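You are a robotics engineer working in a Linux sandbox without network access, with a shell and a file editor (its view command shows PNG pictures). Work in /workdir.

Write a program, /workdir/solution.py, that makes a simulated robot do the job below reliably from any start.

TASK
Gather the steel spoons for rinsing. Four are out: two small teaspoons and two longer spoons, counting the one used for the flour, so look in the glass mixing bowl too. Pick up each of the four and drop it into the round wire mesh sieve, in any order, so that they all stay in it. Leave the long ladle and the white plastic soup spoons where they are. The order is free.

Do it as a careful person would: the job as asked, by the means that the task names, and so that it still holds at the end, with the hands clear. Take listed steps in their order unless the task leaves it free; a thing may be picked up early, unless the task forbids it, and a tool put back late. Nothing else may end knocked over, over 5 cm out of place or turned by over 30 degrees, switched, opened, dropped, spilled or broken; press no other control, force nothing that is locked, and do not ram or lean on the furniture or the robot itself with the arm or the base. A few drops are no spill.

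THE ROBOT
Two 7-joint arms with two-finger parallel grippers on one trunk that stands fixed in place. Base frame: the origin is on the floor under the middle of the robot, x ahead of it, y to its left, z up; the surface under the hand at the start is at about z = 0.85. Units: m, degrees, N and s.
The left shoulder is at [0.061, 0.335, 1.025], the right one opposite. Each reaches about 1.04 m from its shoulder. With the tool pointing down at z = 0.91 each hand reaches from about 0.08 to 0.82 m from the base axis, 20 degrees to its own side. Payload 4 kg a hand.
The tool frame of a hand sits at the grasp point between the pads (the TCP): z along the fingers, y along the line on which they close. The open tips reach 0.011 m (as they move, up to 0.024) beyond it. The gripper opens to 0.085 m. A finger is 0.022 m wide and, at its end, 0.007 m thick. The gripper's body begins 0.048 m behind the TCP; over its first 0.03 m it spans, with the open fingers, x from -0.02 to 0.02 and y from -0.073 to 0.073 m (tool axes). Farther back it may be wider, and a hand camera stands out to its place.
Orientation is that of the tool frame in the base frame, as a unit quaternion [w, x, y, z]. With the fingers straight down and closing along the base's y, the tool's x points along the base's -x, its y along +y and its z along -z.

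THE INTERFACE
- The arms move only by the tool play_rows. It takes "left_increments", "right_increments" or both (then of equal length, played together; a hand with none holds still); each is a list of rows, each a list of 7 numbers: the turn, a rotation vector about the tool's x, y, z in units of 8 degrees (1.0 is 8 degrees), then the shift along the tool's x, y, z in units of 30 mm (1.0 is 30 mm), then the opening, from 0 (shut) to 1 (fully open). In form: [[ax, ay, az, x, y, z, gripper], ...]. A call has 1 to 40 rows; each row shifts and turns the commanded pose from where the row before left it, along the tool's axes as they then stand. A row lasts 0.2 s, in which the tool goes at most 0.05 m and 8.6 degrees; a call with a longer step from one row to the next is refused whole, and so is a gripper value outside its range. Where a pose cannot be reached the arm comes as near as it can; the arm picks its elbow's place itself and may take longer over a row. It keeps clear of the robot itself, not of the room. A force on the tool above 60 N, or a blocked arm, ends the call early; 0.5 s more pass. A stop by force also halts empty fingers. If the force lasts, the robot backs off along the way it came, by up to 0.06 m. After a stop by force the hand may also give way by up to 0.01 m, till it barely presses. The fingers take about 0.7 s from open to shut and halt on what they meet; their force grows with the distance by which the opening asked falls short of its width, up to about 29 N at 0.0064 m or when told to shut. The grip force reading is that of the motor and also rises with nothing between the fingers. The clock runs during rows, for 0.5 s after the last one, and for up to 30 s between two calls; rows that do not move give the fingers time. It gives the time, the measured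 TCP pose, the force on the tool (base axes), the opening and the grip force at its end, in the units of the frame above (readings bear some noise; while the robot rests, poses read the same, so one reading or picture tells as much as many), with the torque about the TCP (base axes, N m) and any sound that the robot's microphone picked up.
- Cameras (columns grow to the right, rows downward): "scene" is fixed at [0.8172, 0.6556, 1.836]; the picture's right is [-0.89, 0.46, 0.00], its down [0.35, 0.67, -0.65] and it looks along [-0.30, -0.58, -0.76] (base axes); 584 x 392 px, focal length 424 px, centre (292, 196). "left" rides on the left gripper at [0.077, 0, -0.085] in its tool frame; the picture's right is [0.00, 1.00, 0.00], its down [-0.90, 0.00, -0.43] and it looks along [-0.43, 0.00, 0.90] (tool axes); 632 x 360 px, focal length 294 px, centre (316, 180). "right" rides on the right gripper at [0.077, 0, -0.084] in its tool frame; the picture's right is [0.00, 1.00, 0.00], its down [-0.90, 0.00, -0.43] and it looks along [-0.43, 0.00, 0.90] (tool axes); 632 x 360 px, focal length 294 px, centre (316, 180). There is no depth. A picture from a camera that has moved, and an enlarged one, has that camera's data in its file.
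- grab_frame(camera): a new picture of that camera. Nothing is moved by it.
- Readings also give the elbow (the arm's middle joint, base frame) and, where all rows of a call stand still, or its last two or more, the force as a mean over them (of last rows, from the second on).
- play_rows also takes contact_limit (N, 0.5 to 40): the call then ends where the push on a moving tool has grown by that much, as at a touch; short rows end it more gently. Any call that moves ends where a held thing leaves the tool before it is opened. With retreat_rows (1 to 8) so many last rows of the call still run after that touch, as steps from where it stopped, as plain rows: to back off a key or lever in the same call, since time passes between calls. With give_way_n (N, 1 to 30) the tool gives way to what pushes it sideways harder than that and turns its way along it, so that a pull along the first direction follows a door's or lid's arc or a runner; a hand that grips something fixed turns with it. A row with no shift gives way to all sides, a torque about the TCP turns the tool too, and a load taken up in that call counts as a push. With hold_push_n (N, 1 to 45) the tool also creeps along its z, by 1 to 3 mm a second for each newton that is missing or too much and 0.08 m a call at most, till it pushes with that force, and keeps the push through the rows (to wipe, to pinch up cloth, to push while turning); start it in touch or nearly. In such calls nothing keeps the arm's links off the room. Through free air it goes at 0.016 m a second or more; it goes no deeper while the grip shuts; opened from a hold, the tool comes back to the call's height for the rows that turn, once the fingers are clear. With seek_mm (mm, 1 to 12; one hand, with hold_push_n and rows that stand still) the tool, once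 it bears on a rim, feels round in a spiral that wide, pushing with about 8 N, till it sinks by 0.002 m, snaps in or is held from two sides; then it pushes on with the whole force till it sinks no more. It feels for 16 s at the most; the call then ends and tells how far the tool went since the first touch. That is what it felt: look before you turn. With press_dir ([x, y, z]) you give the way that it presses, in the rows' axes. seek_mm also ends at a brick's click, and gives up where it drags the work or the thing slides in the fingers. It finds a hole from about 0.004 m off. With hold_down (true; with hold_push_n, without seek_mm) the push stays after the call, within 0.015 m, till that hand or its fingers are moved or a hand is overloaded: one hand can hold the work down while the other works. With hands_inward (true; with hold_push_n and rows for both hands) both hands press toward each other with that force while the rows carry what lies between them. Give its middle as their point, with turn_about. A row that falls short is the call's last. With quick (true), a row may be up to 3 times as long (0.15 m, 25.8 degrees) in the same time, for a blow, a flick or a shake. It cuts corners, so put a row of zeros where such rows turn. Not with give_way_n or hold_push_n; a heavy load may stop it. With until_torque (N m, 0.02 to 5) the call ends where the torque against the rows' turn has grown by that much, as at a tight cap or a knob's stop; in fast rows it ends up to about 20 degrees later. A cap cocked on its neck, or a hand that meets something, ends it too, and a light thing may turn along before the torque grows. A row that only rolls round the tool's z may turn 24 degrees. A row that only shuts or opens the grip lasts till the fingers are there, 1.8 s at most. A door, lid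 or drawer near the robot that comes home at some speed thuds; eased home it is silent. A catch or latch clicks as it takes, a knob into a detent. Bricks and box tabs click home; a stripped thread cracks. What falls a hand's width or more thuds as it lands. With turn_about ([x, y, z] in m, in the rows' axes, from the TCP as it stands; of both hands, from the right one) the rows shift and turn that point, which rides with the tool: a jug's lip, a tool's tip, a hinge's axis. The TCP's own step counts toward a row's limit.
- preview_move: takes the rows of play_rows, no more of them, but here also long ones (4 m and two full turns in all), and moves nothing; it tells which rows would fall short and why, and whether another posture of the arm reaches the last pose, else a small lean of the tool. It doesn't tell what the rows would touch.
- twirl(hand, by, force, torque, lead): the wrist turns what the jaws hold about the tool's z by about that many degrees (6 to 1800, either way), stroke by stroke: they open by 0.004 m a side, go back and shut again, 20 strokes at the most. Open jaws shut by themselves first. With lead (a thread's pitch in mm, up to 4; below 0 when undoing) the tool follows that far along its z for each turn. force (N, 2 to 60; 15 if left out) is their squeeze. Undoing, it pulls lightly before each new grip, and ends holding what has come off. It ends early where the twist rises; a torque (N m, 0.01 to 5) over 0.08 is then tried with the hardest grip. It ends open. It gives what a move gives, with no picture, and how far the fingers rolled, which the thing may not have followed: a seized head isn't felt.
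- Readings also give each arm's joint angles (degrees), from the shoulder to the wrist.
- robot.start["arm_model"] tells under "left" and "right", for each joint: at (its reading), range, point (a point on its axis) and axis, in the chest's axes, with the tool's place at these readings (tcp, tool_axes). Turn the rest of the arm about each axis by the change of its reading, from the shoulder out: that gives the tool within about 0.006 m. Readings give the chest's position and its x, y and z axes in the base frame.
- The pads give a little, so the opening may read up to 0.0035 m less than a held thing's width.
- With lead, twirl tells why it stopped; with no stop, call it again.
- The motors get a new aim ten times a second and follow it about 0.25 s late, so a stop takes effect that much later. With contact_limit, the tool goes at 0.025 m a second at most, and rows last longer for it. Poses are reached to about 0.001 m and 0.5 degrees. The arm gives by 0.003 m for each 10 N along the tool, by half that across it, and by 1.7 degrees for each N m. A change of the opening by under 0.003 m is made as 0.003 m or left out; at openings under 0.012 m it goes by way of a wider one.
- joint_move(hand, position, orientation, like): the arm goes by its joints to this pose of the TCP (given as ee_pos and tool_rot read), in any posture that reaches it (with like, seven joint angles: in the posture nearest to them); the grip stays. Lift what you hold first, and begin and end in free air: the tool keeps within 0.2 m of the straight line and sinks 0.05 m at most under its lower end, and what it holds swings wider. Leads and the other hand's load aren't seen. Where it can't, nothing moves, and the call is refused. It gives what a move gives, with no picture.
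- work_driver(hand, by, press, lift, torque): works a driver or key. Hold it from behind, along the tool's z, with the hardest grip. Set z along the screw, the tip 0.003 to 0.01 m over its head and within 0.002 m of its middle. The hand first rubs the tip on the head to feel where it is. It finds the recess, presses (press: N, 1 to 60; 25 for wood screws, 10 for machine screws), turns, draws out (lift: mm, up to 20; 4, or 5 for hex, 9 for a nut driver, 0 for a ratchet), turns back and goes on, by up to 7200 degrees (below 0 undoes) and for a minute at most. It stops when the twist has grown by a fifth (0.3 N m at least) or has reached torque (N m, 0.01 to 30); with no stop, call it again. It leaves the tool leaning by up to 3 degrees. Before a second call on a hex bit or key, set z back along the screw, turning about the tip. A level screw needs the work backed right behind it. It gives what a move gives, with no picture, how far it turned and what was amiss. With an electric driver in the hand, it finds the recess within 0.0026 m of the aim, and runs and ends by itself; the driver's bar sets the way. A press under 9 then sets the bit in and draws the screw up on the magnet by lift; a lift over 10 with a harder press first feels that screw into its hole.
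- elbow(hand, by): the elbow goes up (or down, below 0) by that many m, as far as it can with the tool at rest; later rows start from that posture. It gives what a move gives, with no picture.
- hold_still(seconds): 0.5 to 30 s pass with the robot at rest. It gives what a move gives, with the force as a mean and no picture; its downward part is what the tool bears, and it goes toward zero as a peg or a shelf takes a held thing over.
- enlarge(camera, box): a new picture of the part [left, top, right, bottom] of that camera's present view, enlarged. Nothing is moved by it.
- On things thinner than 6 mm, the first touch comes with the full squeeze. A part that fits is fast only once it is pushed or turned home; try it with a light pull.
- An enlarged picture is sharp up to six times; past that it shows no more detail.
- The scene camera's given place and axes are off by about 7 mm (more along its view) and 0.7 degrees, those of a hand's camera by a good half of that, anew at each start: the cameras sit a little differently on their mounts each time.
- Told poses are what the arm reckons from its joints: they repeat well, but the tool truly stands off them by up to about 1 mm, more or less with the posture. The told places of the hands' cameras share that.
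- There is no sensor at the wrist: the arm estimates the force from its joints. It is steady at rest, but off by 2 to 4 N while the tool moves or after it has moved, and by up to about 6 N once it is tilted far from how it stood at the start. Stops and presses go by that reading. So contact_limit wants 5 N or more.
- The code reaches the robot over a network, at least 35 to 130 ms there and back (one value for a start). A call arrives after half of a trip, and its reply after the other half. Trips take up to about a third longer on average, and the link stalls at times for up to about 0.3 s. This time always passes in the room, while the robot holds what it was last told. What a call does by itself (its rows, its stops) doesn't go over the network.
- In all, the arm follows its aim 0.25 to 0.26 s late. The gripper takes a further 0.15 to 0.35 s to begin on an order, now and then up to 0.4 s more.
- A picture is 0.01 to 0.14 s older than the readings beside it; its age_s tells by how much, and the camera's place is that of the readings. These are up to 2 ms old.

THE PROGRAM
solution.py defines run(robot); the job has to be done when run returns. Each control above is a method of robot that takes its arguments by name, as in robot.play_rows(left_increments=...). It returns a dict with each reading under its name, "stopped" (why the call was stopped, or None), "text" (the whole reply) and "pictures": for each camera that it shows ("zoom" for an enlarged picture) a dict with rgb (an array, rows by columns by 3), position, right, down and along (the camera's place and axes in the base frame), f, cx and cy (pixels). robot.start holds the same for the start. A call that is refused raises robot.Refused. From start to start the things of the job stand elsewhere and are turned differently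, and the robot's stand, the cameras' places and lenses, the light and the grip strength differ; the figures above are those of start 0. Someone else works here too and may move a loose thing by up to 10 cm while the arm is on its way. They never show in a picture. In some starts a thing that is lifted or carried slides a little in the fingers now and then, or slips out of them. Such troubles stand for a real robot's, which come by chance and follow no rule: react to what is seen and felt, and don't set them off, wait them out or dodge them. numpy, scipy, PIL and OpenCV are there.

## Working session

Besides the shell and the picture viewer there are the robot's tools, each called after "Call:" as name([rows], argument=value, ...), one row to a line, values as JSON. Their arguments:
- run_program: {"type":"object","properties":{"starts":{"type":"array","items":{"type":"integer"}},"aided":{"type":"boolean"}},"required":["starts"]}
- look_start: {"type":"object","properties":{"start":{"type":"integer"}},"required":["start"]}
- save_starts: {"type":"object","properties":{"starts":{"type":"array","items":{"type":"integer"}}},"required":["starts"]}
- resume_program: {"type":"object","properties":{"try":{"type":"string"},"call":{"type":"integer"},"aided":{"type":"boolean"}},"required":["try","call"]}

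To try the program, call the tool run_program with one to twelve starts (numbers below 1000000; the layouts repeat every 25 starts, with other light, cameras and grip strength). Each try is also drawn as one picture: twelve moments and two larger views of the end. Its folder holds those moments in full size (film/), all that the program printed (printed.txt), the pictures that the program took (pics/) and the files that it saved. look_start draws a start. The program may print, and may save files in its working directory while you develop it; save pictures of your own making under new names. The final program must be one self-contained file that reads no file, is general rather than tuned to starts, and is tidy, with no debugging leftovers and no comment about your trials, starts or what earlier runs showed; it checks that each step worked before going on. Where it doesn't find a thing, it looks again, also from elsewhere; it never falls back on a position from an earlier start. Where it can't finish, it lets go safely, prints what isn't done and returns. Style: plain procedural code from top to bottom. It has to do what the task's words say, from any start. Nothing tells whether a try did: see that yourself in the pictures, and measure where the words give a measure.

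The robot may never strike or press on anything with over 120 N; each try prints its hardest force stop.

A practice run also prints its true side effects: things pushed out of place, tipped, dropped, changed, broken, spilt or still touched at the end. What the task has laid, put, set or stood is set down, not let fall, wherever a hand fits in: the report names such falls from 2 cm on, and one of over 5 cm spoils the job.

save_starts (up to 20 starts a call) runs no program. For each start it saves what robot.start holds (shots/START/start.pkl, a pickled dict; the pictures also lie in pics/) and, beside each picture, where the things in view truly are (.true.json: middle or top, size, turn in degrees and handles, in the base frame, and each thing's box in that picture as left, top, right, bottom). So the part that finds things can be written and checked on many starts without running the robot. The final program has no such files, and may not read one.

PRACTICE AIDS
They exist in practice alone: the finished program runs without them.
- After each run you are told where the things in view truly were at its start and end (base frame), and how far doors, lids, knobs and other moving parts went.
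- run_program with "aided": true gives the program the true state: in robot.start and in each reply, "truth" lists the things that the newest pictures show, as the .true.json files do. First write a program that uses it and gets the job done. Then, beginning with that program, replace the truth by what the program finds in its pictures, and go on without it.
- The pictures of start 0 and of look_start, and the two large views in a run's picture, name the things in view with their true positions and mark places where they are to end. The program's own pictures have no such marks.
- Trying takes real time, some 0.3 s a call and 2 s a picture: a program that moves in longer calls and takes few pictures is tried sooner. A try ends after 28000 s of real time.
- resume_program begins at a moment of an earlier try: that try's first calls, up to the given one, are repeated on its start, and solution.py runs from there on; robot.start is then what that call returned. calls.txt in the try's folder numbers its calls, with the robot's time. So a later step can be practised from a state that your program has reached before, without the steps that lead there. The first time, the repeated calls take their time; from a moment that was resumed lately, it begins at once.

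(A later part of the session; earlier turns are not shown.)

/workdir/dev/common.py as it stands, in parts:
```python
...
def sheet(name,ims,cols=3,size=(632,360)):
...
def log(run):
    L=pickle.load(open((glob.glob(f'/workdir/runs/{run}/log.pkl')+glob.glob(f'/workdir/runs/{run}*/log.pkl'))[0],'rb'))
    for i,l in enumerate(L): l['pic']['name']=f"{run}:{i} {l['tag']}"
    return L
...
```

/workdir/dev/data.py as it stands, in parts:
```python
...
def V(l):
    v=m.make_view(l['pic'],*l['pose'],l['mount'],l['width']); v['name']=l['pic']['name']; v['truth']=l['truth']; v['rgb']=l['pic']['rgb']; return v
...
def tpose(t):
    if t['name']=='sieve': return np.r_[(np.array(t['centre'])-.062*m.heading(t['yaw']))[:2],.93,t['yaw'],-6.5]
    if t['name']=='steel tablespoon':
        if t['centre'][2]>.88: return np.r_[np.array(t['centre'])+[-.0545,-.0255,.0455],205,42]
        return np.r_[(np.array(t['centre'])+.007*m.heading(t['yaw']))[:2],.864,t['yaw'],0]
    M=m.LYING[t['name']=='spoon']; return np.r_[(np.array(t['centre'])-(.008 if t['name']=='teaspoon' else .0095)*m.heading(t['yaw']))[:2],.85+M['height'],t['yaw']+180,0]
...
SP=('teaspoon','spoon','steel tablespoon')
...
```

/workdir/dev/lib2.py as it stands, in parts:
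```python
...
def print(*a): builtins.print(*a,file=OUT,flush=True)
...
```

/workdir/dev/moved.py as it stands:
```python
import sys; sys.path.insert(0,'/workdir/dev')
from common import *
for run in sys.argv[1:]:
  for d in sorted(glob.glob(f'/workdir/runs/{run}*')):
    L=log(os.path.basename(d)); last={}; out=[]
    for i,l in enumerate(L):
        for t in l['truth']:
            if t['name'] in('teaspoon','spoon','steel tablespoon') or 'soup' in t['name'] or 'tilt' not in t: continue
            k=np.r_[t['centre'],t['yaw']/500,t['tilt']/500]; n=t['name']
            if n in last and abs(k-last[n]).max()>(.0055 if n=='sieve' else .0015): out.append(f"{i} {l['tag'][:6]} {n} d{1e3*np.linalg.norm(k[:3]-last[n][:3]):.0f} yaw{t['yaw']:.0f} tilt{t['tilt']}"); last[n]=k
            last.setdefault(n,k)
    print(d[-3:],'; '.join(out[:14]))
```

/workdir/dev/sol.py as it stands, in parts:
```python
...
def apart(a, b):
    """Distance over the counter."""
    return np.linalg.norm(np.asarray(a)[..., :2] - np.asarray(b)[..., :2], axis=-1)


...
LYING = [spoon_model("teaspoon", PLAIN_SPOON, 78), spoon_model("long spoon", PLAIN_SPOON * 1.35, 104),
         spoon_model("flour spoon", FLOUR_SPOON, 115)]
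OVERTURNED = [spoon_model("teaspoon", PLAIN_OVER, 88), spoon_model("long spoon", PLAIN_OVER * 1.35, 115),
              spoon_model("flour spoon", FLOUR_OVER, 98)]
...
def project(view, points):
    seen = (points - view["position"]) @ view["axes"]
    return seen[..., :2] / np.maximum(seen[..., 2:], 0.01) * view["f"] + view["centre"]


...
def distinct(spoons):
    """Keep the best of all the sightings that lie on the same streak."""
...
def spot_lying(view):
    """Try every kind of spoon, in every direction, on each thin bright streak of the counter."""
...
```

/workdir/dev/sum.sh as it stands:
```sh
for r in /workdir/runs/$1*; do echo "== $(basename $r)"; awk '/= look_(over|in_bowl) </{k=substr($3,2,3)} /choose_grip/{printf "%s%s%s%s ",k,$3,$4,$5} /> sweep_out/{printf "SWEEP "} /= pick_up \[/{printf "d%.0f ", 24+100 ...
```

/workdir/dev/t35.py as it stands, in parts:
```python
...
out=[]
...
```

Call:
run_program(starts=[202,183,162,165,169,198], aided=true)

```text
start 202: the program ran to its end; ended at 837 s after 450 calls; force stops 0; side effects: none; picture: runs/028_start202/film.png
truly, at the start (base frame, m): teaspoon middle [0.44, 0.17, 0.857], turned 0.0 degrees; sieve middle [0.43, -0.05, 0.896], turned -90.0 degrees; teaspoon middle [0.63, 0.11, 0.857], turned 0.0 degrees; spoon middle [0.433, 0.358, 0.859], turned -140.0 degrees; steel tablespoon middle [0.868, -0.217, 0.905], turned -152.0 degrees; spice box lid middle [0.645, 0.26, 0.857], turned -90.0 degrees; ladle middle [0.6, -0.15, 0.894], turned -86.0 degrees; kitchen scale tare button middle [0.582, 0.45, 0.869], slid to -0.0 (shut 0.0, open 0.002); chopped green chilli bowl middle [0.695, -0.045, 0.868], turned -90.0 degrees; chopped onion bowl middle [0.7, 0.05, 0.868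], turned -90.0 degrees
truly, at the end (base frame, m): teaspoon middle [0.336, 0.176, 0.858], turned 5.0 degrees; sieve middle [0.428, -0.05, 0.896], turned -90.0 degrees; teaspoon middle [0.462, 0.0, 0.9], turned 165.0 degrees; spoon middle [0.457, 0.037, 0.911], turned -159.0 degrees; steel tablespoon middle [0.377, -0.006, 0.92], turned -169.0 degrees; measuring jug middle [0.715, -0.365, 0.922], turned -125.0 degrees; ladle middle [0.6, -0.15, 0.894], turned -86.0 degrees; glass mixing bowl middle [0.902, -0.181, 0.89], turned -90.0 degrees; chopped coriander bowl middle [0.705, -0.14, 0.868], turned -90.0 degrees; skimmer middle [0.931, -0.57, 1.237], turned -175.0 degrees; chopped green chilli bowl middle [0.695, -0.045, 0.868], turned -90.0 degrees; steel kadai pan middle [0.745, -0.69, 1.036], turned -65.0 degrees; turner middle [0.93, -0.67, 1.246], turned 180.0 degrees; used soup spoon middle [0.929, -0.017, 0.869], turned 24.0 degrees; big burner pan support middle [0.745, -0.69, 0.964], turned -90.0 degrees; chopped onion bowl middle [0.7, 0.05, 0.868], turned -90.0 degrees
truly, parts that move: kitchen scale tare button slides from 0 (shut) to 2 (open) mm: -0 at the start, -0 to -0 on the way, -0 at the end; big burner knob turns from 0 (shut) to 170 (open) degrees: 0 at the start, 0 to 0 on the way, 0 at the end; top brown cabinet drawer slides from 0 (shut) to 575 (open) mm: 0 at the start, 0 to 0 on the way, 0 at the end
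Not done: a steel spoon may still be outside the sieve.

start 183: the program ran to its end; ended at 526 s after 268 calls; force stops 0; side effects: none; picture: runs/028_start183/film.png
truly, at the start (base frame, m): teaspoon middle [0.34, 0.17, 0.857], turned 0.0 degrees; sieve middle [0.33, -0.05, 0.896], turned -90.0 degrees; teaspoon middle [0.53, 0.11, 0.857], turned 0.0 degrees; spoon middle [0.224, 0.394, 0.859], turned 62.0 degrees; steel tablespoon middle [0.768, -0.217, 0.905], turned -152.0 degrees; kitchen scale tare button middle [0.482, 0.45, 0.869], slid to -0.0 (shut 0.0, open 0.002); spice box lid middle [0.545, 0.26, 0.857], turned -90.0 degrees; ladle middle [0.5, -0.15, 0.894], turned -86.0 degrees; chopped green chilli bowl middle [0.595, -0.045, 0.868], turned -90.0 degrees; chopped coriander bowl middle [0.605, -0.14, 0.868], turned -90.0 degrees; kitchen scale middle [0.565, 0.51, 0.859], turned -87.0 degrees; chopped onion bowl middle [0.6, 0.05, 0.868], turned -90.0 degrees
truly, at the end (base frame, m): teaspoon middle [0.322, 0.017, 0.886], turned 169.0 degrees; sieve middle [0.327, -0.051, 0.896], turned -89.0 degrees; teaspoon middle [0.346, 0.015, 0.89], turned -166.0 degrees; spoon middle [0.345, 0.032, 0.912], turned -143.0 degrees; steel tablespoon middle [0.281, -0.013, 0.91], turned 165.0 degrees; measuring jug middle [0.615, -0.365, 0.922], turned -125.0 degrees; ladle middle [0.5, -0.15, 0.894], turned -86.0 degrees; glass mixing bowl middle [0.802, -0.181, 0.89], turned -90.0 degrees; chopped coriander bowl middle [0.605, -0.14, 0.868], turned -90.0 degrees; skimmer middle [0.831, -0.57, 1.237], turned -175.0 degrees; chopped green chilli bowl middle [0.595, -0.045, 0.868], turned -90.0 degrees; used soup spoon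 middle [0.829, -0.017, 0.869], turned 24.0 degrees; steel kadai pan middle [0.645, -0.69, 1.036], turned -65.0 degrees; chopped onion bowl middle [0.6, 0.05, 0.868], turned -90.0 degrees; big burner pan support middle [0.645, -0.69, 0.964], turned -90.0 degrees; small steel plate middle [0.802, 0.024, 0.86], turned -90.0 degrees
truly, parts that move: kitchen scale tare button slides from 0 (shut) to 2 (open) mm: -0 at the start, -0 to -0 on the way, -0 at the end; big burner knob turns from 0 (shut) to 170 (open) degrees: 0 at the start, 0 to 0 on the way, 0 at the end; small burner knob turns from 0 (shut) to 170 (open) degrees: 0 at the start, 0 to 0 on the way, 0 at the end; top brown cabinet drawer slides from 0 (shut) to 575 (open) mm: 0 at the start, 0 to 0 on the way, 0 at the end; second brown cabinet drawer slides from 0 (shut) to 575 (open) mm: 0 at the start, 0 to 0 on the way, 0 at the end
Perhaps not done: 3 of the 4 spoons were put in, and no other was found.

start 162: the program ran to its end; ended at 552 s after 354 calls; force stops 0; side effects: none; picture: runs/028_start162/film.png
truly, at the start (base frame, m): teaspoon middle [0.306, 0.372, 0.857], turned -7.0 degrees; sieve middle [0.303, -0.04, 0.896], turned -98.0 degrees; teaspoon middle [0.53, 0.11, 0.857], turned 0.0 degrees; spoon middle [0.332, 0.287, 0.859], turned -4.0 degrees; steel tablespoon middle [0.768, -0.217, 0.905], turned -152.0 degrees; ladle middle [0.5, -0.15, 0.894], turned -86.0 degrees; chopped green chilli bowl middle [0.595, -0.045, 0.868], turned -90.0 degrees; chopped onion bowl middle [0.6, 0.05, 0.868], turned -90.0 degrees; chopped coriander bowl middle [0.605, -0.14, 0.868], turned -90.0 degrees; spice box lid middle [0.545, 0.26, 0.857], turned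 -90.0 degrees
truly, at the end (base frame, m): teaspoon middle [0.311, -0.002, 0.893], turned -133.0 degrees; sieve middle [0.297, -0.053, 0.889], turned -98.0 degrees; teaspoon middle [0.306, -0.045, 0.895], turned 122.0 degrees; spoon middle [0.33, -0.008, 0.916], turned 158.0 degrees; steel tablespoon middle [0.269, -0.02, 0.898], turned -153.0 degrees; measuring jug middle [0.615, -0.365, 0.922], turned -125.0 degrees; ladle middle [0.5, -0.15, 0.894], turned -86.0 degrees; glass mixing bowl middle [0.802, -0.181, 0.89], turned -90.0 degrees; chopped coriander bowl middle [0.605, -0.14, 0.868], turned -90.0 degrees; skimmer middle [0.831, -0.57, 1.237], turned -175.0 degrees; chopped green chilli bowl middle [0.595, -0.045, 0.868], turned -90.0 degrees; steel kadai pan middle [0.645, -0.69, 1.036], turned -65.0 degrees; used soup spoon middle [0.829, -0.017, 0.869], turned 24.0 degrees; turner middle [0.83, -0.67, 1.246], turned 180.0 degrees; big burner pan support middle [0.645, -0.69, 0.964], turned -90.0 degrees; chopped onion bowl middle [0.6, 0.05, 0.868], turned -90.0 degrees
truly, parts that move: big burner knob turns from 0 (shut) to 170 (open) degrees: 0 at the start, 0 to 0 on the way, 0 at the end; kitchen scale tare button slides from 0 (shut) to 2 (open) mm: -0 at the start, -0 to -0 on the way, -0 at the end; top brown cabinet drawer slides from 0 (shut) to 575 (open) mm: 0 at the start, 0 to 0 on the way, 0 at the end; second brown cabinet drawer slides from 0 (shut) to 575 (open) mm: 0 at the start, 0 to 0 on the way, 0 at the end
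All four spoons were dropped into the sieve, and none is left outside it.

start 165: the program ran to its end; ended at 850 s after 409 calls; force stops 0; side effects: none; picture: runs/028_start165/film.png
truly, at the start (base frame, m): teaspoon middle [0.258, 0.222, 0.857], turned 110.0 degrees; sieve middle [0.34, -0.174, 0.896], turned 73.0 degrees; teaspoon middle [0.451, 0.116, 0.857], turned 75.0 degrees; spoon middle [0.344, 0.556, 0.859], turned 124.0 degrees; steel tablespoon middle [0.818, -0.167, 0.905], turned -152.0 degrees; ladle middle [0.55, -0.1, 0.894], turned -86.0 degrees; spice box lid middle [0.595, 0.31, 0.857], turned -90.0 degrees; chopped green chilli bowl middle [0.645, 0.005, 0.868], turned -90.0 degrees; chopped coriander bowl middle [0.655, -0.09, 0.868], turned -90.0 degrees; kitchen scale tare button middle [0.532, 0.5, 0.869], slid to -0.0 (shut 0.0, open 0.002); chopped onion bowl middle [0.65, 0.1, 0.868], turned -90.0 degrees
truly, at the end (base frame, m): teaspoon middle [0.32, -0.24, 0.9], turned 108.0 degrees; sieve middle [0.351, -0.171, 0.889], turned 50.0 degrees; teaspoon middle [0.417, -0.079, 0.857], turned -129.0 degrees; spoon middle [0.369, -0.195, 0.903], turned 167.0 degrees; steel tablespoon middle [0.381, -0.213, 0.903], turned -26.0 degrees; measuring jug middle [0.665, -0.315, 0.922], turned -125.0 degrees; ladle middle [0.55, -0.1, 0.894], turned -86.0 degrees; glass mixing bowl middle [0.852, -0.131, 0.89], turned -90.0 degrees; chopped coriander bowl middle [0.655, -0.09, 0.868], turned -90.0 degrees; skimmer middle [0.881, -0.52, 1.237], turned -175.0 degrees; chopped green chilli bowl middle [0.645, 0.005, 0.868], turned -90.0 degrees; steel kadai pan middle [0.695, -0.64, 1.036], turned -65.0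 degrees; used soup spoon middle [0.879, 0.033, 0.869], turned 24.0 degrees; turner middle [0.88, -0.62, 1.246], turned 180.0 degrees; big burner pan support middle [0.695, -0.64, 0.964], turned -90.0 degrees; chopped onion bowl middle [0.65, 0.1, 0.868], turned -90.0 degrees
truly, parts that move: kitchen scale tare button slides from 0 (shut) to 2 (open) mm: -0 at the start, -0 to -0 on the way, -0 at the end; big burner knob turns from 0 (shut) to 170 (open) degrees: 0 at the start, 0 to 0 on the way, 0 at the end; pot cupboard drawer slides from 0 (shut) to 575 (open) mm: 0 at the start, 0 to 0 on the way, 0 at the end; top brown cabinet drawer slides from 0 (shut) to 575 (open) mm: 0 at the start, 0 to 0 on the way, 0 at the end; second brown cabinet drawer slides from 0 (shut) to 575 (open) mm: 0 at the start, 0 to 0 on the way, 0 at the end
Not done: a steel spoon may still be outside the sieve.

start 169: the program ran to its end; ended at 291 s after 177 calls; force stops 0; side effects: none; picture: runs/028_start169/film.png
truly, at the start (base frame, m): teaspoon middle [0.349, 0.402, 0.857], turned -33.0 degrees; sieve middle [0.415, -0.072, 0.896], turned 80.0 degrees; teaspoon middle [0.63, 0.16, 0.857], turned 0.0 degrees; spoon middle [0.486, 0.495, 0.859], turned 80.0 degrees; steel tablespoon middle [0.868, -0.167, 0.905], turned -152.0 degrees; ladle middle [0.6, -0.1, 0.894], turned -86.0 degrees; spice box lid middle [0.645, 0.31, 0.857], turned -90.0 degrees; kitchen scale tare button middle [0.582, 0.5, 0.869], slid to -0.0 (shut 0.0, open 0.002); chopped coriander bowl middle [0.705, -0.09, 0.868], turned -90.0 degrees; chopped green chilli bowl middle [0.695, 0.005, 0.868], turned -90.0 degrees
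truly, at the end (base frame, m): teaspoon middle [0.415, -0.135, 0.888], turned -176.0 degrees; sieve middle [0.415, -0.072, 0.896], turned 80.0 degrees; teaspoon middle [0.424, -0.147, 0.891], turned 125.0 degrees; spoon middle [0.393, -0.163, 0.913], turned 93.0 degrees; steel tablespoon middle [0.379, -0.142, 0.916], turned -143.0 degrees; measuring jug middle [0.715, -0.315, 0.922], turned -125.0 degrees; glass mixing bowl middle [0.902, -0.131, 0.89], turned -90.0 degrees; ladle middle [0.6, -0.1, 0.894], turned -86.0 degrees; chopped coriander bowl middle [0.705, -0.09, 0.868], turned -90.0 degrees; chopped green chilli bowl middle [0.695, 0.005, 0.868], turned -90.0 degrees; used soup spoon middle [0.929, 0.033, 0.869], turned 24.0 degrees; chopped onion bowl middle [0.7, 0.1, 0.868], turned -90.0 degrees; big burner pan support middle [0.745, -0.64, 0.964], turned -90.0 degrees; small steel plate middle [0.902, 0.074, 0.86], turned -90.0 degrees; soup spoon middle [0.885, 0.1, 0.869], turned 104.0 degrees
truly, parts that move: kitchen scale tare button slides from 0 (shut) to 2 (open) mm: -0 at the start, -0 to -0 on the way, -0 at the end; big burner knob turns from 0 (shut) to 170 (open) degrees: 0 at the start, 0 to 0 on the way, 0 at the end; pot cupboard drawer slides from 0 (shut) to 575 (open) mm: 0 at the start, 0 to 0 on the way, 0 at the end; top brown cabinet drawer slides from 0 (shut) to 575 (open) mm: 0 at the start, 0 to 0 on the way, 0 at the end; second brown cabinet drawer slides from 0 (shut) to 575 (open) mm: 0 at the start, 0 to 0 on the way, 0 at the end
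All four spoons were dropped into the sieve, and none is left outside it.

start 198: the program ran to its end; ended at 311 s after 182 calls; force stops 0; side effects: none; picture: runs/028_start198/film.png
truly, at the start (base frame, m): teaspoon middle [0.371, 0.231, 0.857], turned -9.0 degrees; sieve middle [0.43, 0.0, 0.896], turned -90.0 degrees; teaspoon middle [0.659, 0.177, 0.857], turned -180.0 degrees; spoon middle [0.39, 0.483, 0.859], turned -44.0 degrees; steel tablespoon middle [0.868, -0.167, 0.905], turned -152.0 degrees; ladle middle [0.6, -0.1, 0.894], turned -86.0 degrees; chopped green chilli bowl middle [0.695, 0.005, 0.868], turned -90.0 degrees; chopped coriander bowl middle [0.705, -0.09, 0.868], turned -90.0 degrees; chopped onion bowl middle [0.7, 0.1, 0.868], turned -90.0 degrees
truly, at the end (base frame, m): teaspoon middle [0.442, 0.078, 0.891], turned -149.0 degrees; sieve middle [0.43, 0.0, 0.896], turned -90.0 degrees; teaspoon middle [0.465, 0.052, 0.898], turned 171.0 degrees; spoon middle [0.464, 0.024, 0.908], turned 165.0 degrees; steel tablespoon middle [0.38, 0.064, 0.922], turned -176.0 degrees; measuring jug middle [0.715, -0.315, 0.922], turned -125.0 degrees; glass mixing bowl middle [0.902, -0.131, 0.89], turned -90.0 degrees; ladle middle [0.6, -0.1, 0.894], turned -86.0 degrees; chopped coriander bowl middle [0.705, -0.09, 0.868], turned -90.0 degrees; skimmer middle [0.931, -0.52, 1.237], turned -175.0 degrees; chopped green chilli bowl middle [0.695, 0.005, 0.868], turned -90.0 degrees; used soup spoon middle [0.929, 0.033, 0.869], turned 24.0 degrees; steel kadai pan middle [0.745, -0.64, 1.036], turned -65.0 degrees; chopped onion bowl middle [0.7, 0.1, 0.868], turned -90.0 degrees; small steel plate middle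 [0.902, 0.074, 0.86], turned -90.0 degrees; soup spoon middle [0.885, 0.1, 0.869], turned 104.0 degrees
truly, parts that move: big burner knob turns from 0 (shut) to 170 (open) degrees: 0 at the start, 0 to 0 on the way, 0 at the end; kitchen scale tare button slides from 0 (shut) to 2 (open) mm: -0 at the start, -0 to -0 on the way, -0 at the end; top brown cabinet drawer slides from 0 (shut) to 575 (open) mm: 0 at the start, 0 to 0 on the way, 0 at the end; pot cupboard drawer slides from 0 (shut) to 575 (open) mm: 0 at the start, 0 to 0 on the way, 0 at the end; second brown cabinet drawer slides from 0 (shut) to 575 (open) mm: 0 at the start, 0 to 0 on the way, 0 at the end
All four spoons were dropped into the sieve, and none is left outside it.
```

```bash
cd /workdir; sh dev/sum.sh 028 | cut -c1-900; python3 dev/moved.py 028 | grep -v tumbler
```

```text
== 028_start162
| survey tea(0.000,0,0) d8 ok; tea(0.000,0,0) nopick no; tea(-0.010,0,0) d8 FORCED no; lon(0.010,0,0) d11 FORCED no; lon(0.000,-5,0) d10 SLIP no; flo(0.000,17,0) d10 refind ok; | survey tea(0.000,0,0) d8 FORCED no; tea(-0.010,0,0) d8 SLIDE no; tea(0.010,5,0) d8 refind ok; lon(0.000,-10,-10) d6 ok; | survey 
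== 028_start165
| survey tea(0.000,0,0) d8 FORCED no; tea(0.020,-10,0) d2 SLIDE no; tea(-0.010,-5,0) nopick no; lon(0.000,-5,0) d10 FORCED no; flo(0.000,17,0) d10 FORCED no; | survey tea(0.010,-20,0) d1 ok; refind flo(0.000,0,0) d6 SLIDE ok; lon(0.000,0,0) d-6 SLIDE ok; | survey tea(0.010,0,0) SWEEP no; | survey | survey refind | survey 
== 028_start169
| survey tea(0.000,0,0) d8 ok; tea(0.000,5,0) d7 ok; lon(0.000,-10,0) d10 ok; flo(0.000,17,0) d10 ok; | survey 
== 028_start183
| survey tea(0.000,0,0) d8 ok; tea(-0.020,20,0) d-2 FORCED no; refind lon(0.000,0,0) d8 FORCED no; lon(-0.010,0,0) d8 SLIDE ok; flo(0.000,17,0) d10 refind ok; | survey | survey | survey 
== 028_start198
| survey tea(0.000,-5,0) d7 ok; refind tea(0.000,5,0) d7 ok; lon(0.000,0,0) d10 ok; flo(0.000,17,0) d10 ok; | survey 
== 028_start202
| survey tea(0.000,0,0) d8 FORCED no; tea(-0.010,0,0) d8 ok; tea(-0.020,20,0) d-2 SLIP no; tea(-0.010,25,0) d-0 FORCED no; refind tea(0.020,-25,20) SWEEP no; lon(0.000,0,0) d10 ok; flo(0.000,17,0) d10 ok; | survey tea(0.000,-20,0) d4 FORCED no; tea(0.020,-25,0) nopick no; tea(0.010,-25,0) SWEEP no; | survey tea(0.000,5,0) d7 SLIP no; tea(-0.010,10,0) nopick no; | survey | survey refind | survey 
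169 18 look_o sieve d2 yaw80 tilt3; 34 look_i sieve d2 yaw80 tilt0
183 23 look_o sieve d14 yaw-89 tilt15; 38 look_i sieve d12 yaw-89 tilt3
198 
```

```bash
cd /workdir; cut -c1-230 runs/028_start202/trace.txt | sed 's/sie\[[^]]*\][-0-9/]* //; s/ste\[.*//; s/spo\[.*//' | grep -vE "set_fingers 1.000|look [0-9]+ *$|  [lr] travel .* t [0-9.]+ *$" | awk '/> survey/{n++} n>=3' | head -90
```

```text
> survey
  = find_sieve [0.4261 0.0131 0.9322 269.9 -7.2]
  = find_mixing_bowl [0.8960 -0.1900 0.8700]
  = survey True
  = outside_sieve (<teaspoon [0.3859 0.1841 0.8591 161.8 0.0] 0.79>)
> look_over
    look 83 tea[0.405, 0.178, 0.858]-18/176 tea[0.462, 0.0, 0.9]165/42 
  = follow [0.4234 0.0149 0.9322 270.0 -7.2] 0.44 
  = outside_sieve (<teaspoon [0.3874 0.1855 0.8591 160.2 0.0] 0.71>)
  = look_over <teaspoon [0.3874 0.1855 0.8591 160.2 0.0] 0.71>
  = choose_grip (0.000, 5, 0)
> pick_up
    l set_fingers 0.270  w 0.0231 t 520.6  
    l move [0.3970 0.1820 0.9760] 160 w 0.0231 t 521.9  
    look 84 tea[0.405, 0.178, 0.858]-18/176 tea[0.462, 0.0, 0.9]165/42 
  = refit <teaspoon [0.3858 0.1854 0.8591 160.6 0.0] 0.64>
    l move [0.3896 0.1840 0.9063] 161 w 0.0231 t 523.2  
    look 85 tea[0.405, 0.178, 0.858]-18/176 tea[0.462, 0.0, 0.9]165/42 
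  = refit <teaspoon [0.3865 0.1839 0.8591 160.1 0.0] 0.66>
    l move [0.3879 0.1834 0.8764] 160 w 0.0231 t 525.3  
    l set_fingers 0.000  w 0.0077 t 526.6  
  = pick_up [0.0000 0.0000 -0.0173 0.0 -5.0]
> slide_clear
  = slide_clear None
> lift
    l move [0.3896 0.1828 0.9313] 160 w 0.0077 t 527.8  
    look 86 tea[0.406, 0.177, 0.913]-19/176 tea[0.462, 0.0, 0.9]165/42 
  = fit_in_hand [0.0000 0.0000 -0.0173 0.0 -5.0]
    l move [0.4200 0.1828 1.0294] 160 w 0.0077 t 529.2  
    look 87 tea[0.436, 0.177, 1.011]-19/176 tea[0.462, 0.0, 0.9]165/42 
  = fit_in_hand [0.0000 0.0000 -0.0173 0.0 -5.0]
  = lift [0.0000 0.0000 -0.0173 0.0 -5.0]
> lower_into_sieve
  = choose_drop 3.549
    l move [0.4054 0.0138 1.0836] 4 w 0.0 t 530.8 thud FAIL at [0.4186 0.1612 1.0363] stopped in row 4 (left hand): the held thing left the tool; the commanded pose is now the measured one [13, 15, -17, 91, 5, 76, 143] [-1.4, 0.9,
  = lower_into_sieve False
    l move [0.4186 0.1612 1.0800] -173 w 0.0 t 531.8  
  = fetch False
> look_over
    look 88 tea[0.336, 0.176, 0.858]6/176 tea[0.462, 0.0, 0.9]165/42 
  = follow [0.4239 0.0167 0.9322 269.3 -7.2] 0.65 
  = outside_sieve (<teaspoon [0.3242 0.1771 0.8593 190.0 0.0] 0.68>)
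  = look_over <teaspoon [0.3242 0.1771 0.8593 190.0 0.0] 0.68>
  = choose_grip (-0.010, 10, 0)
> pick_up
    l set_fingers 0.270  w 0.0231 t 539.2  
    l move [0.3538 0.1824 0.9755] -170 w 0.0231 t 540.8  
    look 89 tea[0.336, 0.176, 0.858]6/176 tea[0.462, 0.0, 0.9]165/42 
  = refit <teaspoon [0.3275 0.1755 0.8548 185.2 8.2] 0.68>
    l move [0.3467 0.1773 0.9066] -175 w 0.0231 t 542.0  
    look 90 tea[0.336, 0.176, 0.858]6/176 tea[0.462, 0.0, 0.9]165/42 
  = refit <teaspoon [0.3279 0.1751 0.8588 184.9 9.1] 0.71>
    l move [0.3412 0.1762 0.8770] -175 w 0.0228 t 544.1  
    l set_fingers 0.000  w 0.0 t 545.4  
    l set_fingers 0.300  w 0.026 t 546.6  
  = pick_up None
    l move [0.3481 0.1768 0.9164] -175 w 0.026 t 547.5  
    l move [0.3481 0.1768 1.0800] -175 w 0.026 t 549.1  
  = fetch False
> look_over
    look 91 tea[0.336, 0.176, 0.858]5/176 tea[0.462, 0.0, 0.9]165/42 
  = follow [0.4232 0.0146 0.9322 270.1 -7.2] 0.43 
  = outside_sieve ()
  = look_over None
> look_in_bowl
    look 92 tea[0.336, 0.176, 0.858]5/176 tea[0.462, 0.0, 0.9]165/42 
    look 93 tea[0.336, 0.176, 0.858]5/176 tea[0.462, 0.0, 0.9]165/42 
  = find_mixing_bowl [0.8960 -0.1660 0.8700]
  = spot_standing <flour spoonS [0.8833 -0.2557 0.9579 267.6 35.8] 0.28>
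  = look_in_bowl None
> survey
  = find_sieve [0.4257 0.0129 0.9310 269.6 -7.5]
  = find_mixing_bowl [0.9000 -0.1700 0.8700]
  = survey True
  = outside_sieve ()
> look_in_bowl
    look 104 tea[0.336, 0.176, 0.858]5/176 tea[0.462, 0.0, 0.9]165/42 
    look 105 tea[0.336, 0.176, 0.858]5/176 tea[0.462, 0.0, 0.9]165/42 
  = find_mixing_bowl [0.8920 -0.1700 0.8700]
  = spot_standing <flour spoonS [0.9199 -0.2496 0.9412 285.8 38.8] 0.27>
  = look_in_bowl None
> survey
  = find_sieve [0.4270 0.0127 0.9318 269.8 -6.3]
  = find_mixing_bowl [0.8920 -0.1660 0.8700]
  = survey True
  = outside_sieve (<teaspoon [0.3221 0.1748 0.8593 188.5 0.0] 0.68>, <long spoon [0.4165 -0.1020 0.8628 96.6 0.0] 0.60>)
> look_over
    look 116 tea[0.336, 0.176, 0.858]5/176 tea[0.462, 0.0, 0.9]165/42 
  = follow [0.4223 0.0149 0.9318 269.3 -6.3] 0.19 FAIL
> refind_sieve
```

```bash
cd /workdir; cut -c1-230 runs/028_start165/trace.txt | sed 's/ste\[.*//; s/spo\[.*//' | grep -vE "set_fingers 1.000|look [0-9]+ *$|  [lr] travel .* t [0-9.]+ *$" | awk '/> survey/{n++} n>=3' | head -90
```

```text
> survey
  = find_sieve [0.3219 -0.2175 0.9355 70.7 -18.3]
  = find_mixing_bowl [0.8600 -0.1220 0.8700]
  = survey True
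  = outside_sieve (<teaspoon [0.3625 -0.0441 0.8593 65.0 0.0] 0.88>)
> look_over
    look 85 tea[0.333, -0.242, 0.9]128/55 sie[0.338, -0.167, 0.889]71/15 tea[0.359, -0.052, 0.857]-116/13 
  = follow [0.3244 -0.2182 0.9355 72.2 -18.3] 0.91 
  = outside_sieve (<teaspoon [0.3621 -0.0447 0.8593 64.8 0.0] 0.79>)
  = look_over <teaspoon [0.3621 -0.0447 0.8593 64.8 0.0] 0.79>
  = choose_grip (0.010, 0, 0)
> sweep_out
  = choose_sweep (0.017, -25.156, 0, 0.070)
    l set_fingers 0.270  w 0.0236 t 549.6  
    l move [0.3523 -0.0213 0.9955] 155 w 0.0236 t 551.0  
    l move [0.3523 -0.0213 0.9255] 155 w 0.0236 t 552.1  
    look 86 tea[0.333, -0.242, 0.9]128/55 sie[0.338, -0.167, 0.889]71/15 tea[0.359, -0.052, 0.857]-116/13 
  = refit <teaspoon [0.3648 -0.0444 0.8593 66.7 0.0] 0.59>
    l move [0.3539 -0.0205 0.8755] 155 w 0.0236 t 555.2  
    l move [0.4173 -0.0503 0.8755] 155 w 0.0236 t 558.9  
  = sweep_out None
    l move [0.4173 -0.0503 0.9155] 155 w 0.0236 t 560.1  
    l move [0.4173 -0.0503 1.0800] 155 w 0.0236 t 561.9  
  = fetch False
> look_over
    look 87 tea[0.32, -0.24, 0.9]108/55 sie[0.351, -0.171, 0.889]50/15 tea[0.417, -0.079, 0.857]-129/13 
  = follow [0.3217 -0.2138 0.9355 67.3 -18.3] 0.59 
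  = outside_sieve ()
  = look_over None
> look_in_bowl
    look 88 tea[0.32, -0.24, 0.9]108/55 sie[0.351, -0.171, 0.889]50/15 tea[0.417, -0.079, 0.857]-129/13 
    look 89 tea[0.32, -0.24, 0.9]108/55 sie[0.351, -0.171, 0.889]50/15 tea[0.417, -0.079, 0.857]-129/13 
  = find_mixing_bowl [0.8400 -0.1220 0.8700]
  = spot_standing <flour spoonS [0.7112 -0.0876 0.9476 190.1 40.5] 0.29>
  = look_in_bowl None
> survey
  = find_sieve [0.3200 -0.2125 0.9348 50.2 -19.1]
  = find_mixing_bowl [0.8440 -0.1260 0.8700]
  = survey True
  = outside_sieve (<teaspoon [0.4244 -0.0721 0.8593 52.0 0.0] 0.80>)
> look_over
    look 100 tea[0.32, -0.24, 0.9]108/55 sie[0.351, -0.171, 0.889]50/15 tea[0.417, -0.079, 0.857]-129/13 
  = follow [0.3202 -0.2117 0.9348 50.2 -19.1] 0.61 
  = outside_sieve ()
  = look_over None
> look_in_bowl
    look 101 tea[0.32, -0.24, 0.9]108/55 sie[0.351, -0.171, 0.889]50/15 tea[0.417, -0.079, 0.857]-129/13 
    look 102 tea[0.32, -0.24, 0.9]108/55 sie[0.351, -0.171, 0.889]50/15 tea[0.417, -0.079, 0.857]-129/13 
  = find_mixing_bowl [0.8440 -0.1260 0.8700]
  = spot_standing <flour spoonS [0.8353 -0.2077 0.9630 242.3 36.5] 0.28>
  = look_in_bowl None
> survey
  = find_sieve [0.3197 -0.2128 0.9326 50.4 -19.6]
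  = find_mixing_bowl [0.8520 -0.1140 0.8700]
  = survey True
  = outside_sieve (<teaspoon [0.4283 -0.0716 0.8593 53.3 0.0] 0.80>, <long spoon [0.3939 -0.2449 0.8628 142.9 0.0] 0.57>)
> look_over
    look 113 tea[0.32, -0.24, 0.9]108/55 sie[0.351, -0.171, 0.889]50/15 tea[0.417, -0.079, 0.857]-129/13 
  = follow [0.3186 -0.2143 0.9326 50.4 -19.6] 0.75 
  = outside_sieve ()
  = look_over None
> look_over
    look 114 tea[0.32, -0.24, 0.9]108/55 sie[0.351, -0.171, 0.889]50/15 tea[0.417, -0.079, 0.857]-129/13 
  = follow [0.3188 -0.2133 0.9326 50.3 -19.6] 0.17 FAIL
> refind_sieve
    look 115 tea[0.32, -0.24, 0.9]108/55 sie[0.351, -0.171, 0.889]50/15 tea[0.417, -0.079, 0.857]-129/13 
    look 116 tea[0.32, -0.24, 0.9]108/55 sie[0.351, -0.171, 0.889]50/15 tea[0.417, -0.079, 0.857]-129/13 
  = find_sieve [0.3206 -0.2127 0.9358 50.5 -21.6]
  = refind_sieve True
  = outside_sieve (<teaspoon [0.4225 -0.0739 0.8593 53.0 0.0] 0.87>)
  = look_over None
> look_in_bowl
    look 117 tea[0.32, -0.24, 0.9]108/55 sie[0.351, -0.171, 0.889]50/15 tea[0.417, -0.079, 0.857]-129/13 
    look 118 tea[0.32, -0.24, 0.9]108/55 sie[0.351, -0.171, 0.889]50/15 tea[0.417, -0.079, 0.857]-129/13 
  = find_mixing_bowl [0.8400 -0.1260 0.8700]
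  = spot_standing <flour spoonS [0.8273 -0.0381 0.9432 69.0 41.3] 0.32>
  = look_in_bowl None
> survey
  = find_sieve [0.3265 -0.2085 0.9313 51.2 -18.1]
  = find_mixing_bowl [0.8440 -0.1300 0.8700]
  = survey True
  = outside_sieve (<teaspoon [0.4236 -0.0731 0.8593 52.7 0.0] 0.84>, <teaspoon [0.4364 -0.1100 0.8593 257.5 0.0] 0.64>)
> look_over
    look 129 tea[0.32, -0.24, 0.9]108/55 sie[0.351, -0.171, 0.889]50/15 tea[0.417, -0.079, 0.857]-129/13 
  = follow [0.3191 -0.2131 0.9313 50.3 -18.1] 0.62 
  = outside_sieve ()
  = look_over None
> look_over
    look 130 tea[0.32, -0.24, 0.9]108/55 sie[0.351, -0.171, 0.889]50/15 tea[0.417, -0.079, 0.857]-129/13 
  = follow [0.3163 -0.2093 0.9313 49.3 -18.1] 0.41 
```

```bash
cd /workdir/dev; cat > t63.py <<'EOF'
from data import *
import sys
def crop(v,c,r=70,k=3):
    u,w=m.project(v,np.array(c)); u,w=int(np.clip(u,r*1.5,631-r*1.5)),int(np.clip(w,r,359-r))
    return dict(rgb=cv2.resize(v['rgb'][w-r:w+r,u-int(1.5*r):u+int(1.5*r)],None,fx=k,fy=k,interpolation=cv2.INTER_CUBIC),name=v['name'])
L=log('028_start202')
sheet('a',[crop(V(L[i]),[.336,.176,.858]) for i in (88,89,91,116)]+[L[90]['pic'],crop(V(L[111]),[.336,.176,.858])],cols=2,size=(630,420))
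L=log('028_start165')
sheet('b',[L[i]['pic'] for i in (85,86,87,100,113,115)],cols=2)
EOF
python3 t63.py
```

```text
(no output)
```

View /workdir/out/a.png

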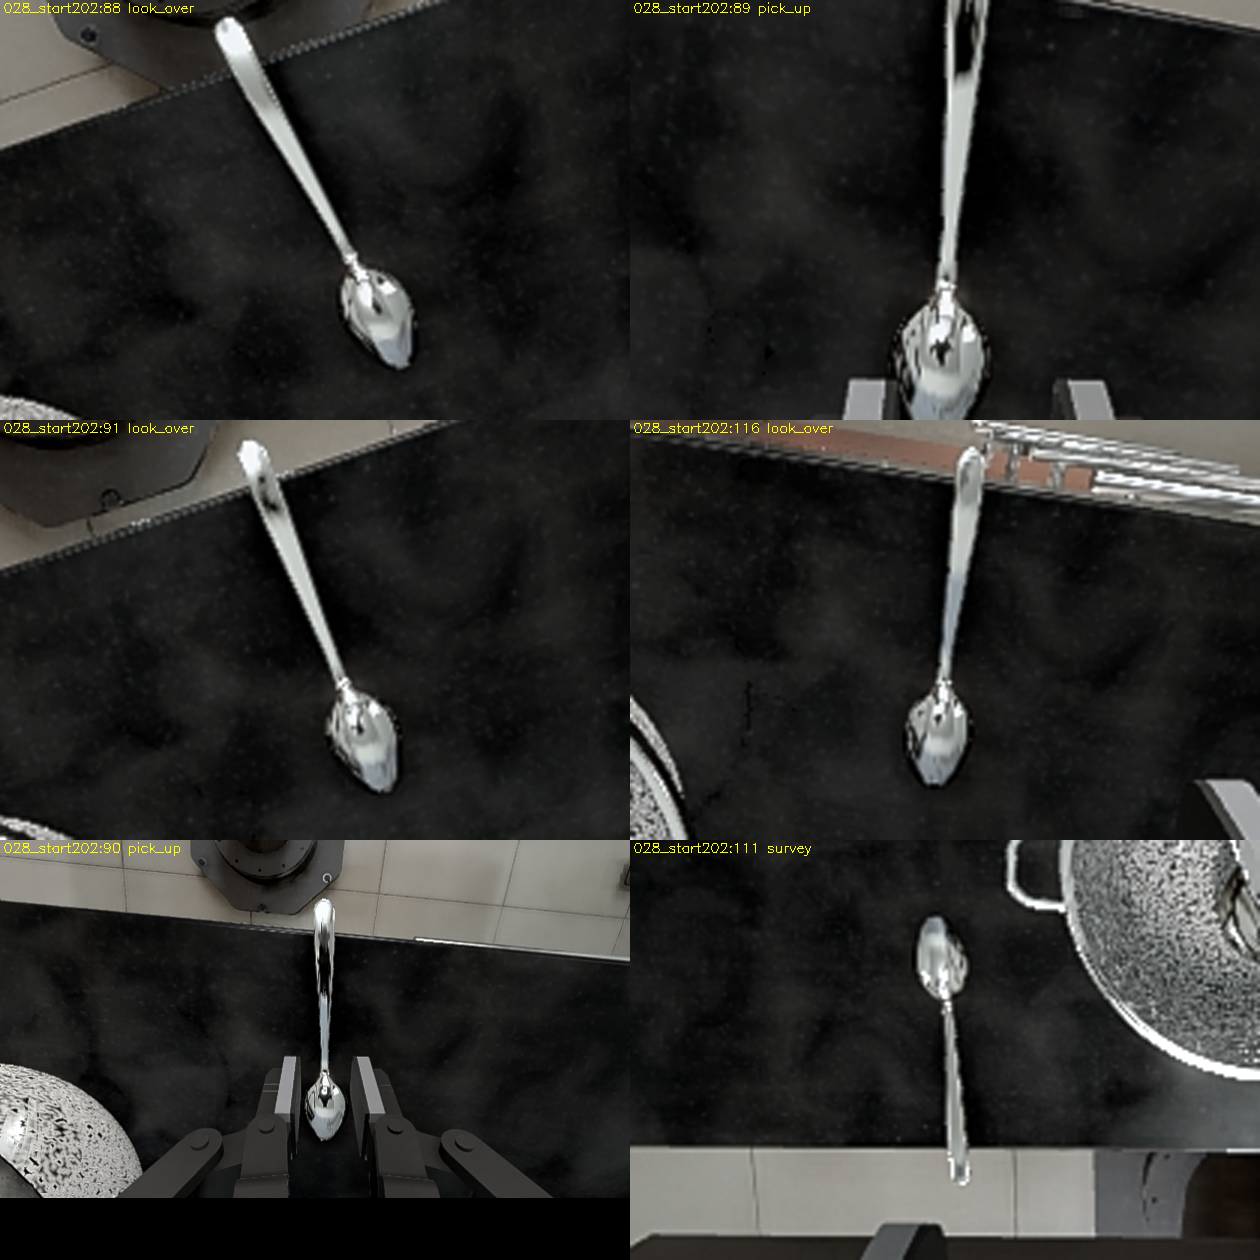

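View /workdir/out/b.png

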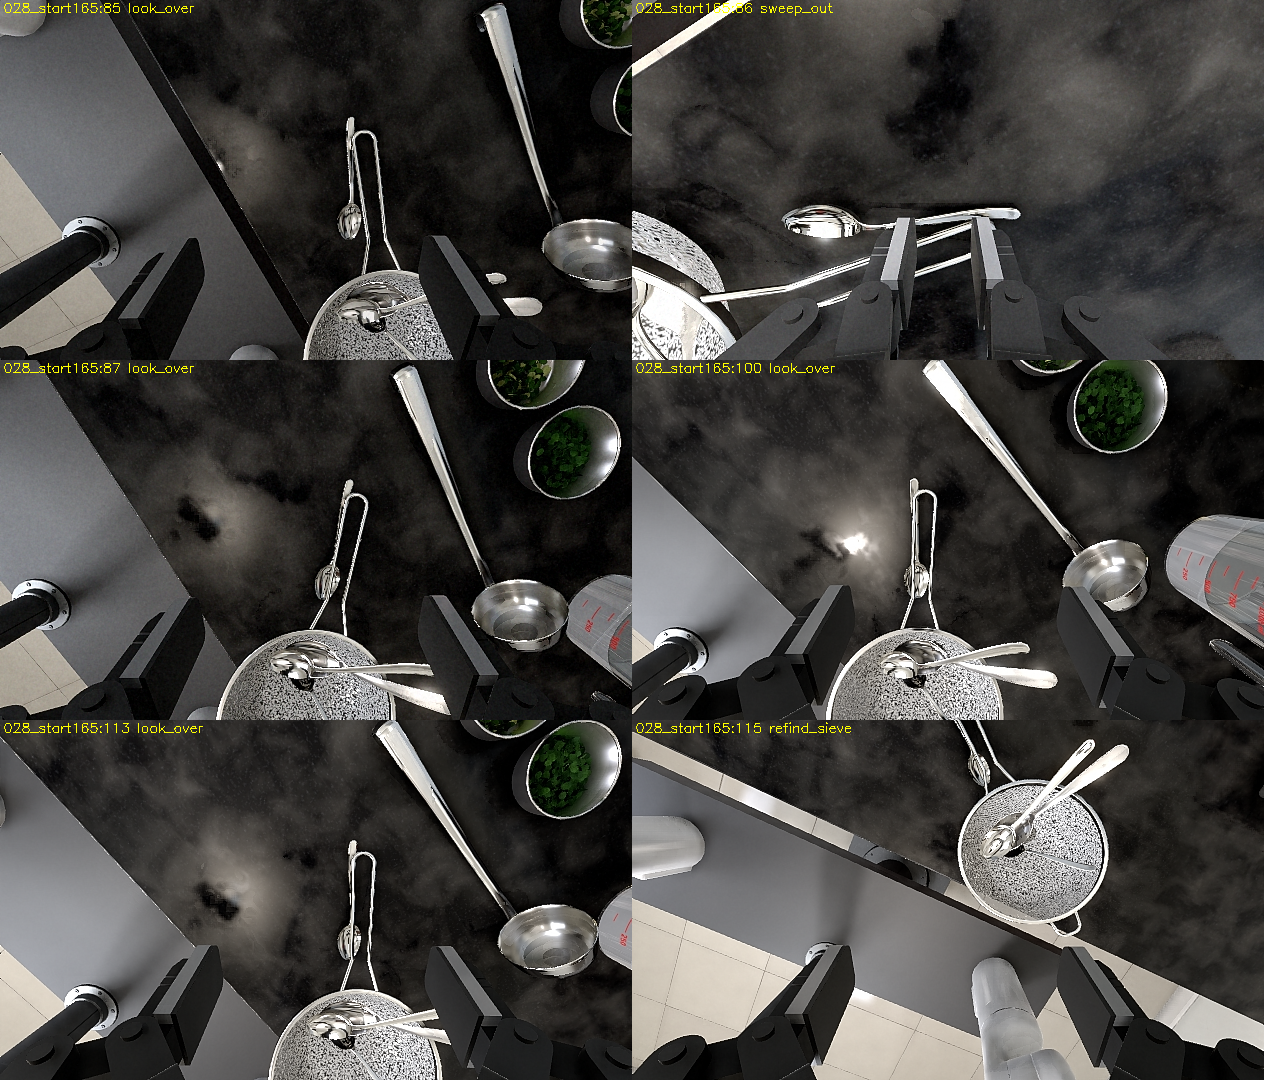

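```bash
cd /workdir/dev; cat t57.py; echo; cat t58.py; ls -d /workdir/runs/0{1,2}* | xargs -n1 basename | tr '\n' ' '; du -sh /workdir/runs
```

```text
# marks of true and false sightings, and wrong way up
from data import *
from sol import *
import sys
from multiprocessing import Pool
def one(d):
    L=log(os.path.basename(d)); out=[]; S=None; bowl=None
    for i,l in enumerate(L):
        for t in l['truth']:
            if t['name']=='sieve': S=tpose(t)
            if t['name']=='glass mixing bowl': bowl=np.array(t['centre'])
        if l['tag'] not in('look_over','survey') or S is None or bowl is None: continue
        if l['tag']=='survey' and i%3: continue
        T=[t for t in l['truth'] if t['name'] in SP]
        for s in outside_sieve(dict(sieve=S,bowl=bowl),spot_lying(V(l)),.55):
            t=min(T,key=lambda t:apart(t['centre'],s['pose']),default=None)
            ok=t is not None and apart(t['centre'],s['pose'])<.035 and t['centre'][2]<.875
            over=any(s['model'] is o for o in OVERTURNED)
            out.append((d[-12:],i,l['tag'],ok,over,ok and t['tilt']>140,r2(s['mark']),s['model']['name'],np.round(s['pose'][:2],2).tolist()))
    return out
if __name__=='__main__':
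    D=[d for r in sys.argv[1:] for d in sorted(glob.glob(f'/workdir/runs/{r}*'))]
    R=sum(Pool(2).map(one,D),[]); import pickle; pickle.dump(R,open('/workdir/out/t57.pkl','wb'))
    for tag in('look_over','survey'):
        Q=[r for r in R if r[2]==tag]
        print(tag,'true upright',sum(r[3] and not r[5] for r in Q),'taken as over:',[(r[0][-3:],r[1],r[6],r[7][0]) for r in Q if r[3] and r[4] and not r[5]][:25])
        print(' true over',[(r[0][-3:],r[1],r[6],r[4]) for r in Q if r[5]][:25])
        print(' false',[(r[0][-3:],r[1],r[6],r[4],r[8]) for r in sorted(Q,key=lambda r:-r[6]) if not r[3]][:10])

from data import *
from sol import *
import sys
ims=[]
for a in sys.argv[1:]:
    run,i,x,y=a.split(':'); l=log(run)[int(i)]; v=V(l)
    f=[s for s in distinct(spot_lying(v)) if apart(s['pose'],[float(x),float(y)])<.03]
    if not f: print(a,'none'); continue
    s=f[0]; print(a,s['model']['name'],np.round(s['pose'],3),r2(s['mark']),'runs_on',r2(runs_on(v,s)),[r2(spoon_edges(v,s['model'],s['pose'],s['pose'])[p].mean()) for p in s['model']['parts']])
    im=draw(v,[(placed(s['model']['whole'][0][::2],s['pose']),(255,0,0),f"{s['mark']:.2f}")])['rgb']
    u,w=project(v,s['pose'][:3]); u=int(np.clip(u-160,0,312)); w=int(np.clip(w-120,0,120)); ims.append(cv2.resize(im[w:w+240,u:u+320],None,fx=1.33,fy=1.33))
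while len(ims)%3: ims.append(0*ims[0])
cv2.imwrite('/workdir/out/a.png',np.concatenate([np.concatenate(ims[k:k+3],1) for k in range(0,len(ims),3)])[:,:,::-1])
010_start2 011_start24 012_start58 012_start59 012_start67 012_start68 012_start71 012_start72 012_start73 012_start74 013_start75 013_start76 013_start78 013_start80 013_start81 013_start83 014_start83 015_start83 016_start83 017_start75 018_start80 019_start75 020_start83 021_start75 022_start83 023_start100 023_start102 023_start105 023_start108 023_start114 023_start117 023_start119 023_start121 024_start127 024_start133 024_start134 024_start142 025_start103 025_start104 025_start106 025_start139 025_start146 025_start158 026_start158 027_start160 027_start163 027_start167 027_start170 027_start174 027_start177 027_start181 027_start191 028_start162 028_start165 028_start169 028_start183 028_start198 028_start202 5.1G	/workdir/runs
```

```bash
cd /workdir/dev; cat > t64.py <<'EOF'
# cache of sightings with labels
import os; os.environ['OMP_NUM_THREADS']='1'; os.environ['OPENBLAS_NUM_THREADS']='1'
from data import *
from sol import *
import sys
from multiprocessing import Pool
cv2.setNumThreads(1)
def one(d):
    run=os.path.basename(d)
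    if not os.path.exists(d+'/log.pkl'): return []
    L=log(run); out=[]; S=None; bowl=None
    for i,l in enumerate(L):
        for t in l['truth']:
            if t['name']=='sieve': S=tpose(t); S[4]=-6.5 if t['tilt']<9 else -19
            if t['name']=='glass mixing bowl': bowl=np.array(t['centre'])
        if l['tag'] not in('look_over','survey') or S is None or bowl is None: continue
        if l['tag']=='survey' and i%4: continue
        T=[t for l2 in L[max(0,i-1):i+2] if l2['tag']==l['tag']=='survey' or l2 is l for t in l2['truth'] if t['name'] in SP]
        for s in distinct([s for s in spot_lying(V(l)) if s['mark']>.5 and apart(s['pose'],S)>.07 and s['pose'][0]<bowl[0]-.1 and s['pose'][1]>bowl[1]-.3]):
            t=min(T,key=lambda t:apart(t['centre'],s['pose']),default=None)
            ok=t is not None and apart(t['centre'],s['pose'])<.035 and t['centre'][2]<.875
            k=[j for j,o in enumerate(LYING+OVERTURNED) if s['model'] is o][0]
            out.append(dict(run=run,i=i,tag=l['tag'],ok=ok,k=k,t=t if ok else None,mark=s['mark'],pose=s['pose'],S=S))
    return out
if __name__=='__main__':
    D=[d for r in sys.argv[1:] for d in sorted(glob.glob(f'/workdir/runs/{r}*'))]
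    R=sum(Pool(2).map(one,D,1),[]); pickle.dump(R,open('/workdir/out/t64.pkl','wb')); print(len(R))
EOF
time python3 t64.py 015 016 017 018 019 020 021 022 023 025 026 027 028
```

```text
472
real	6m9.692s
user	11m23.037s
sys	0m14.678s
```

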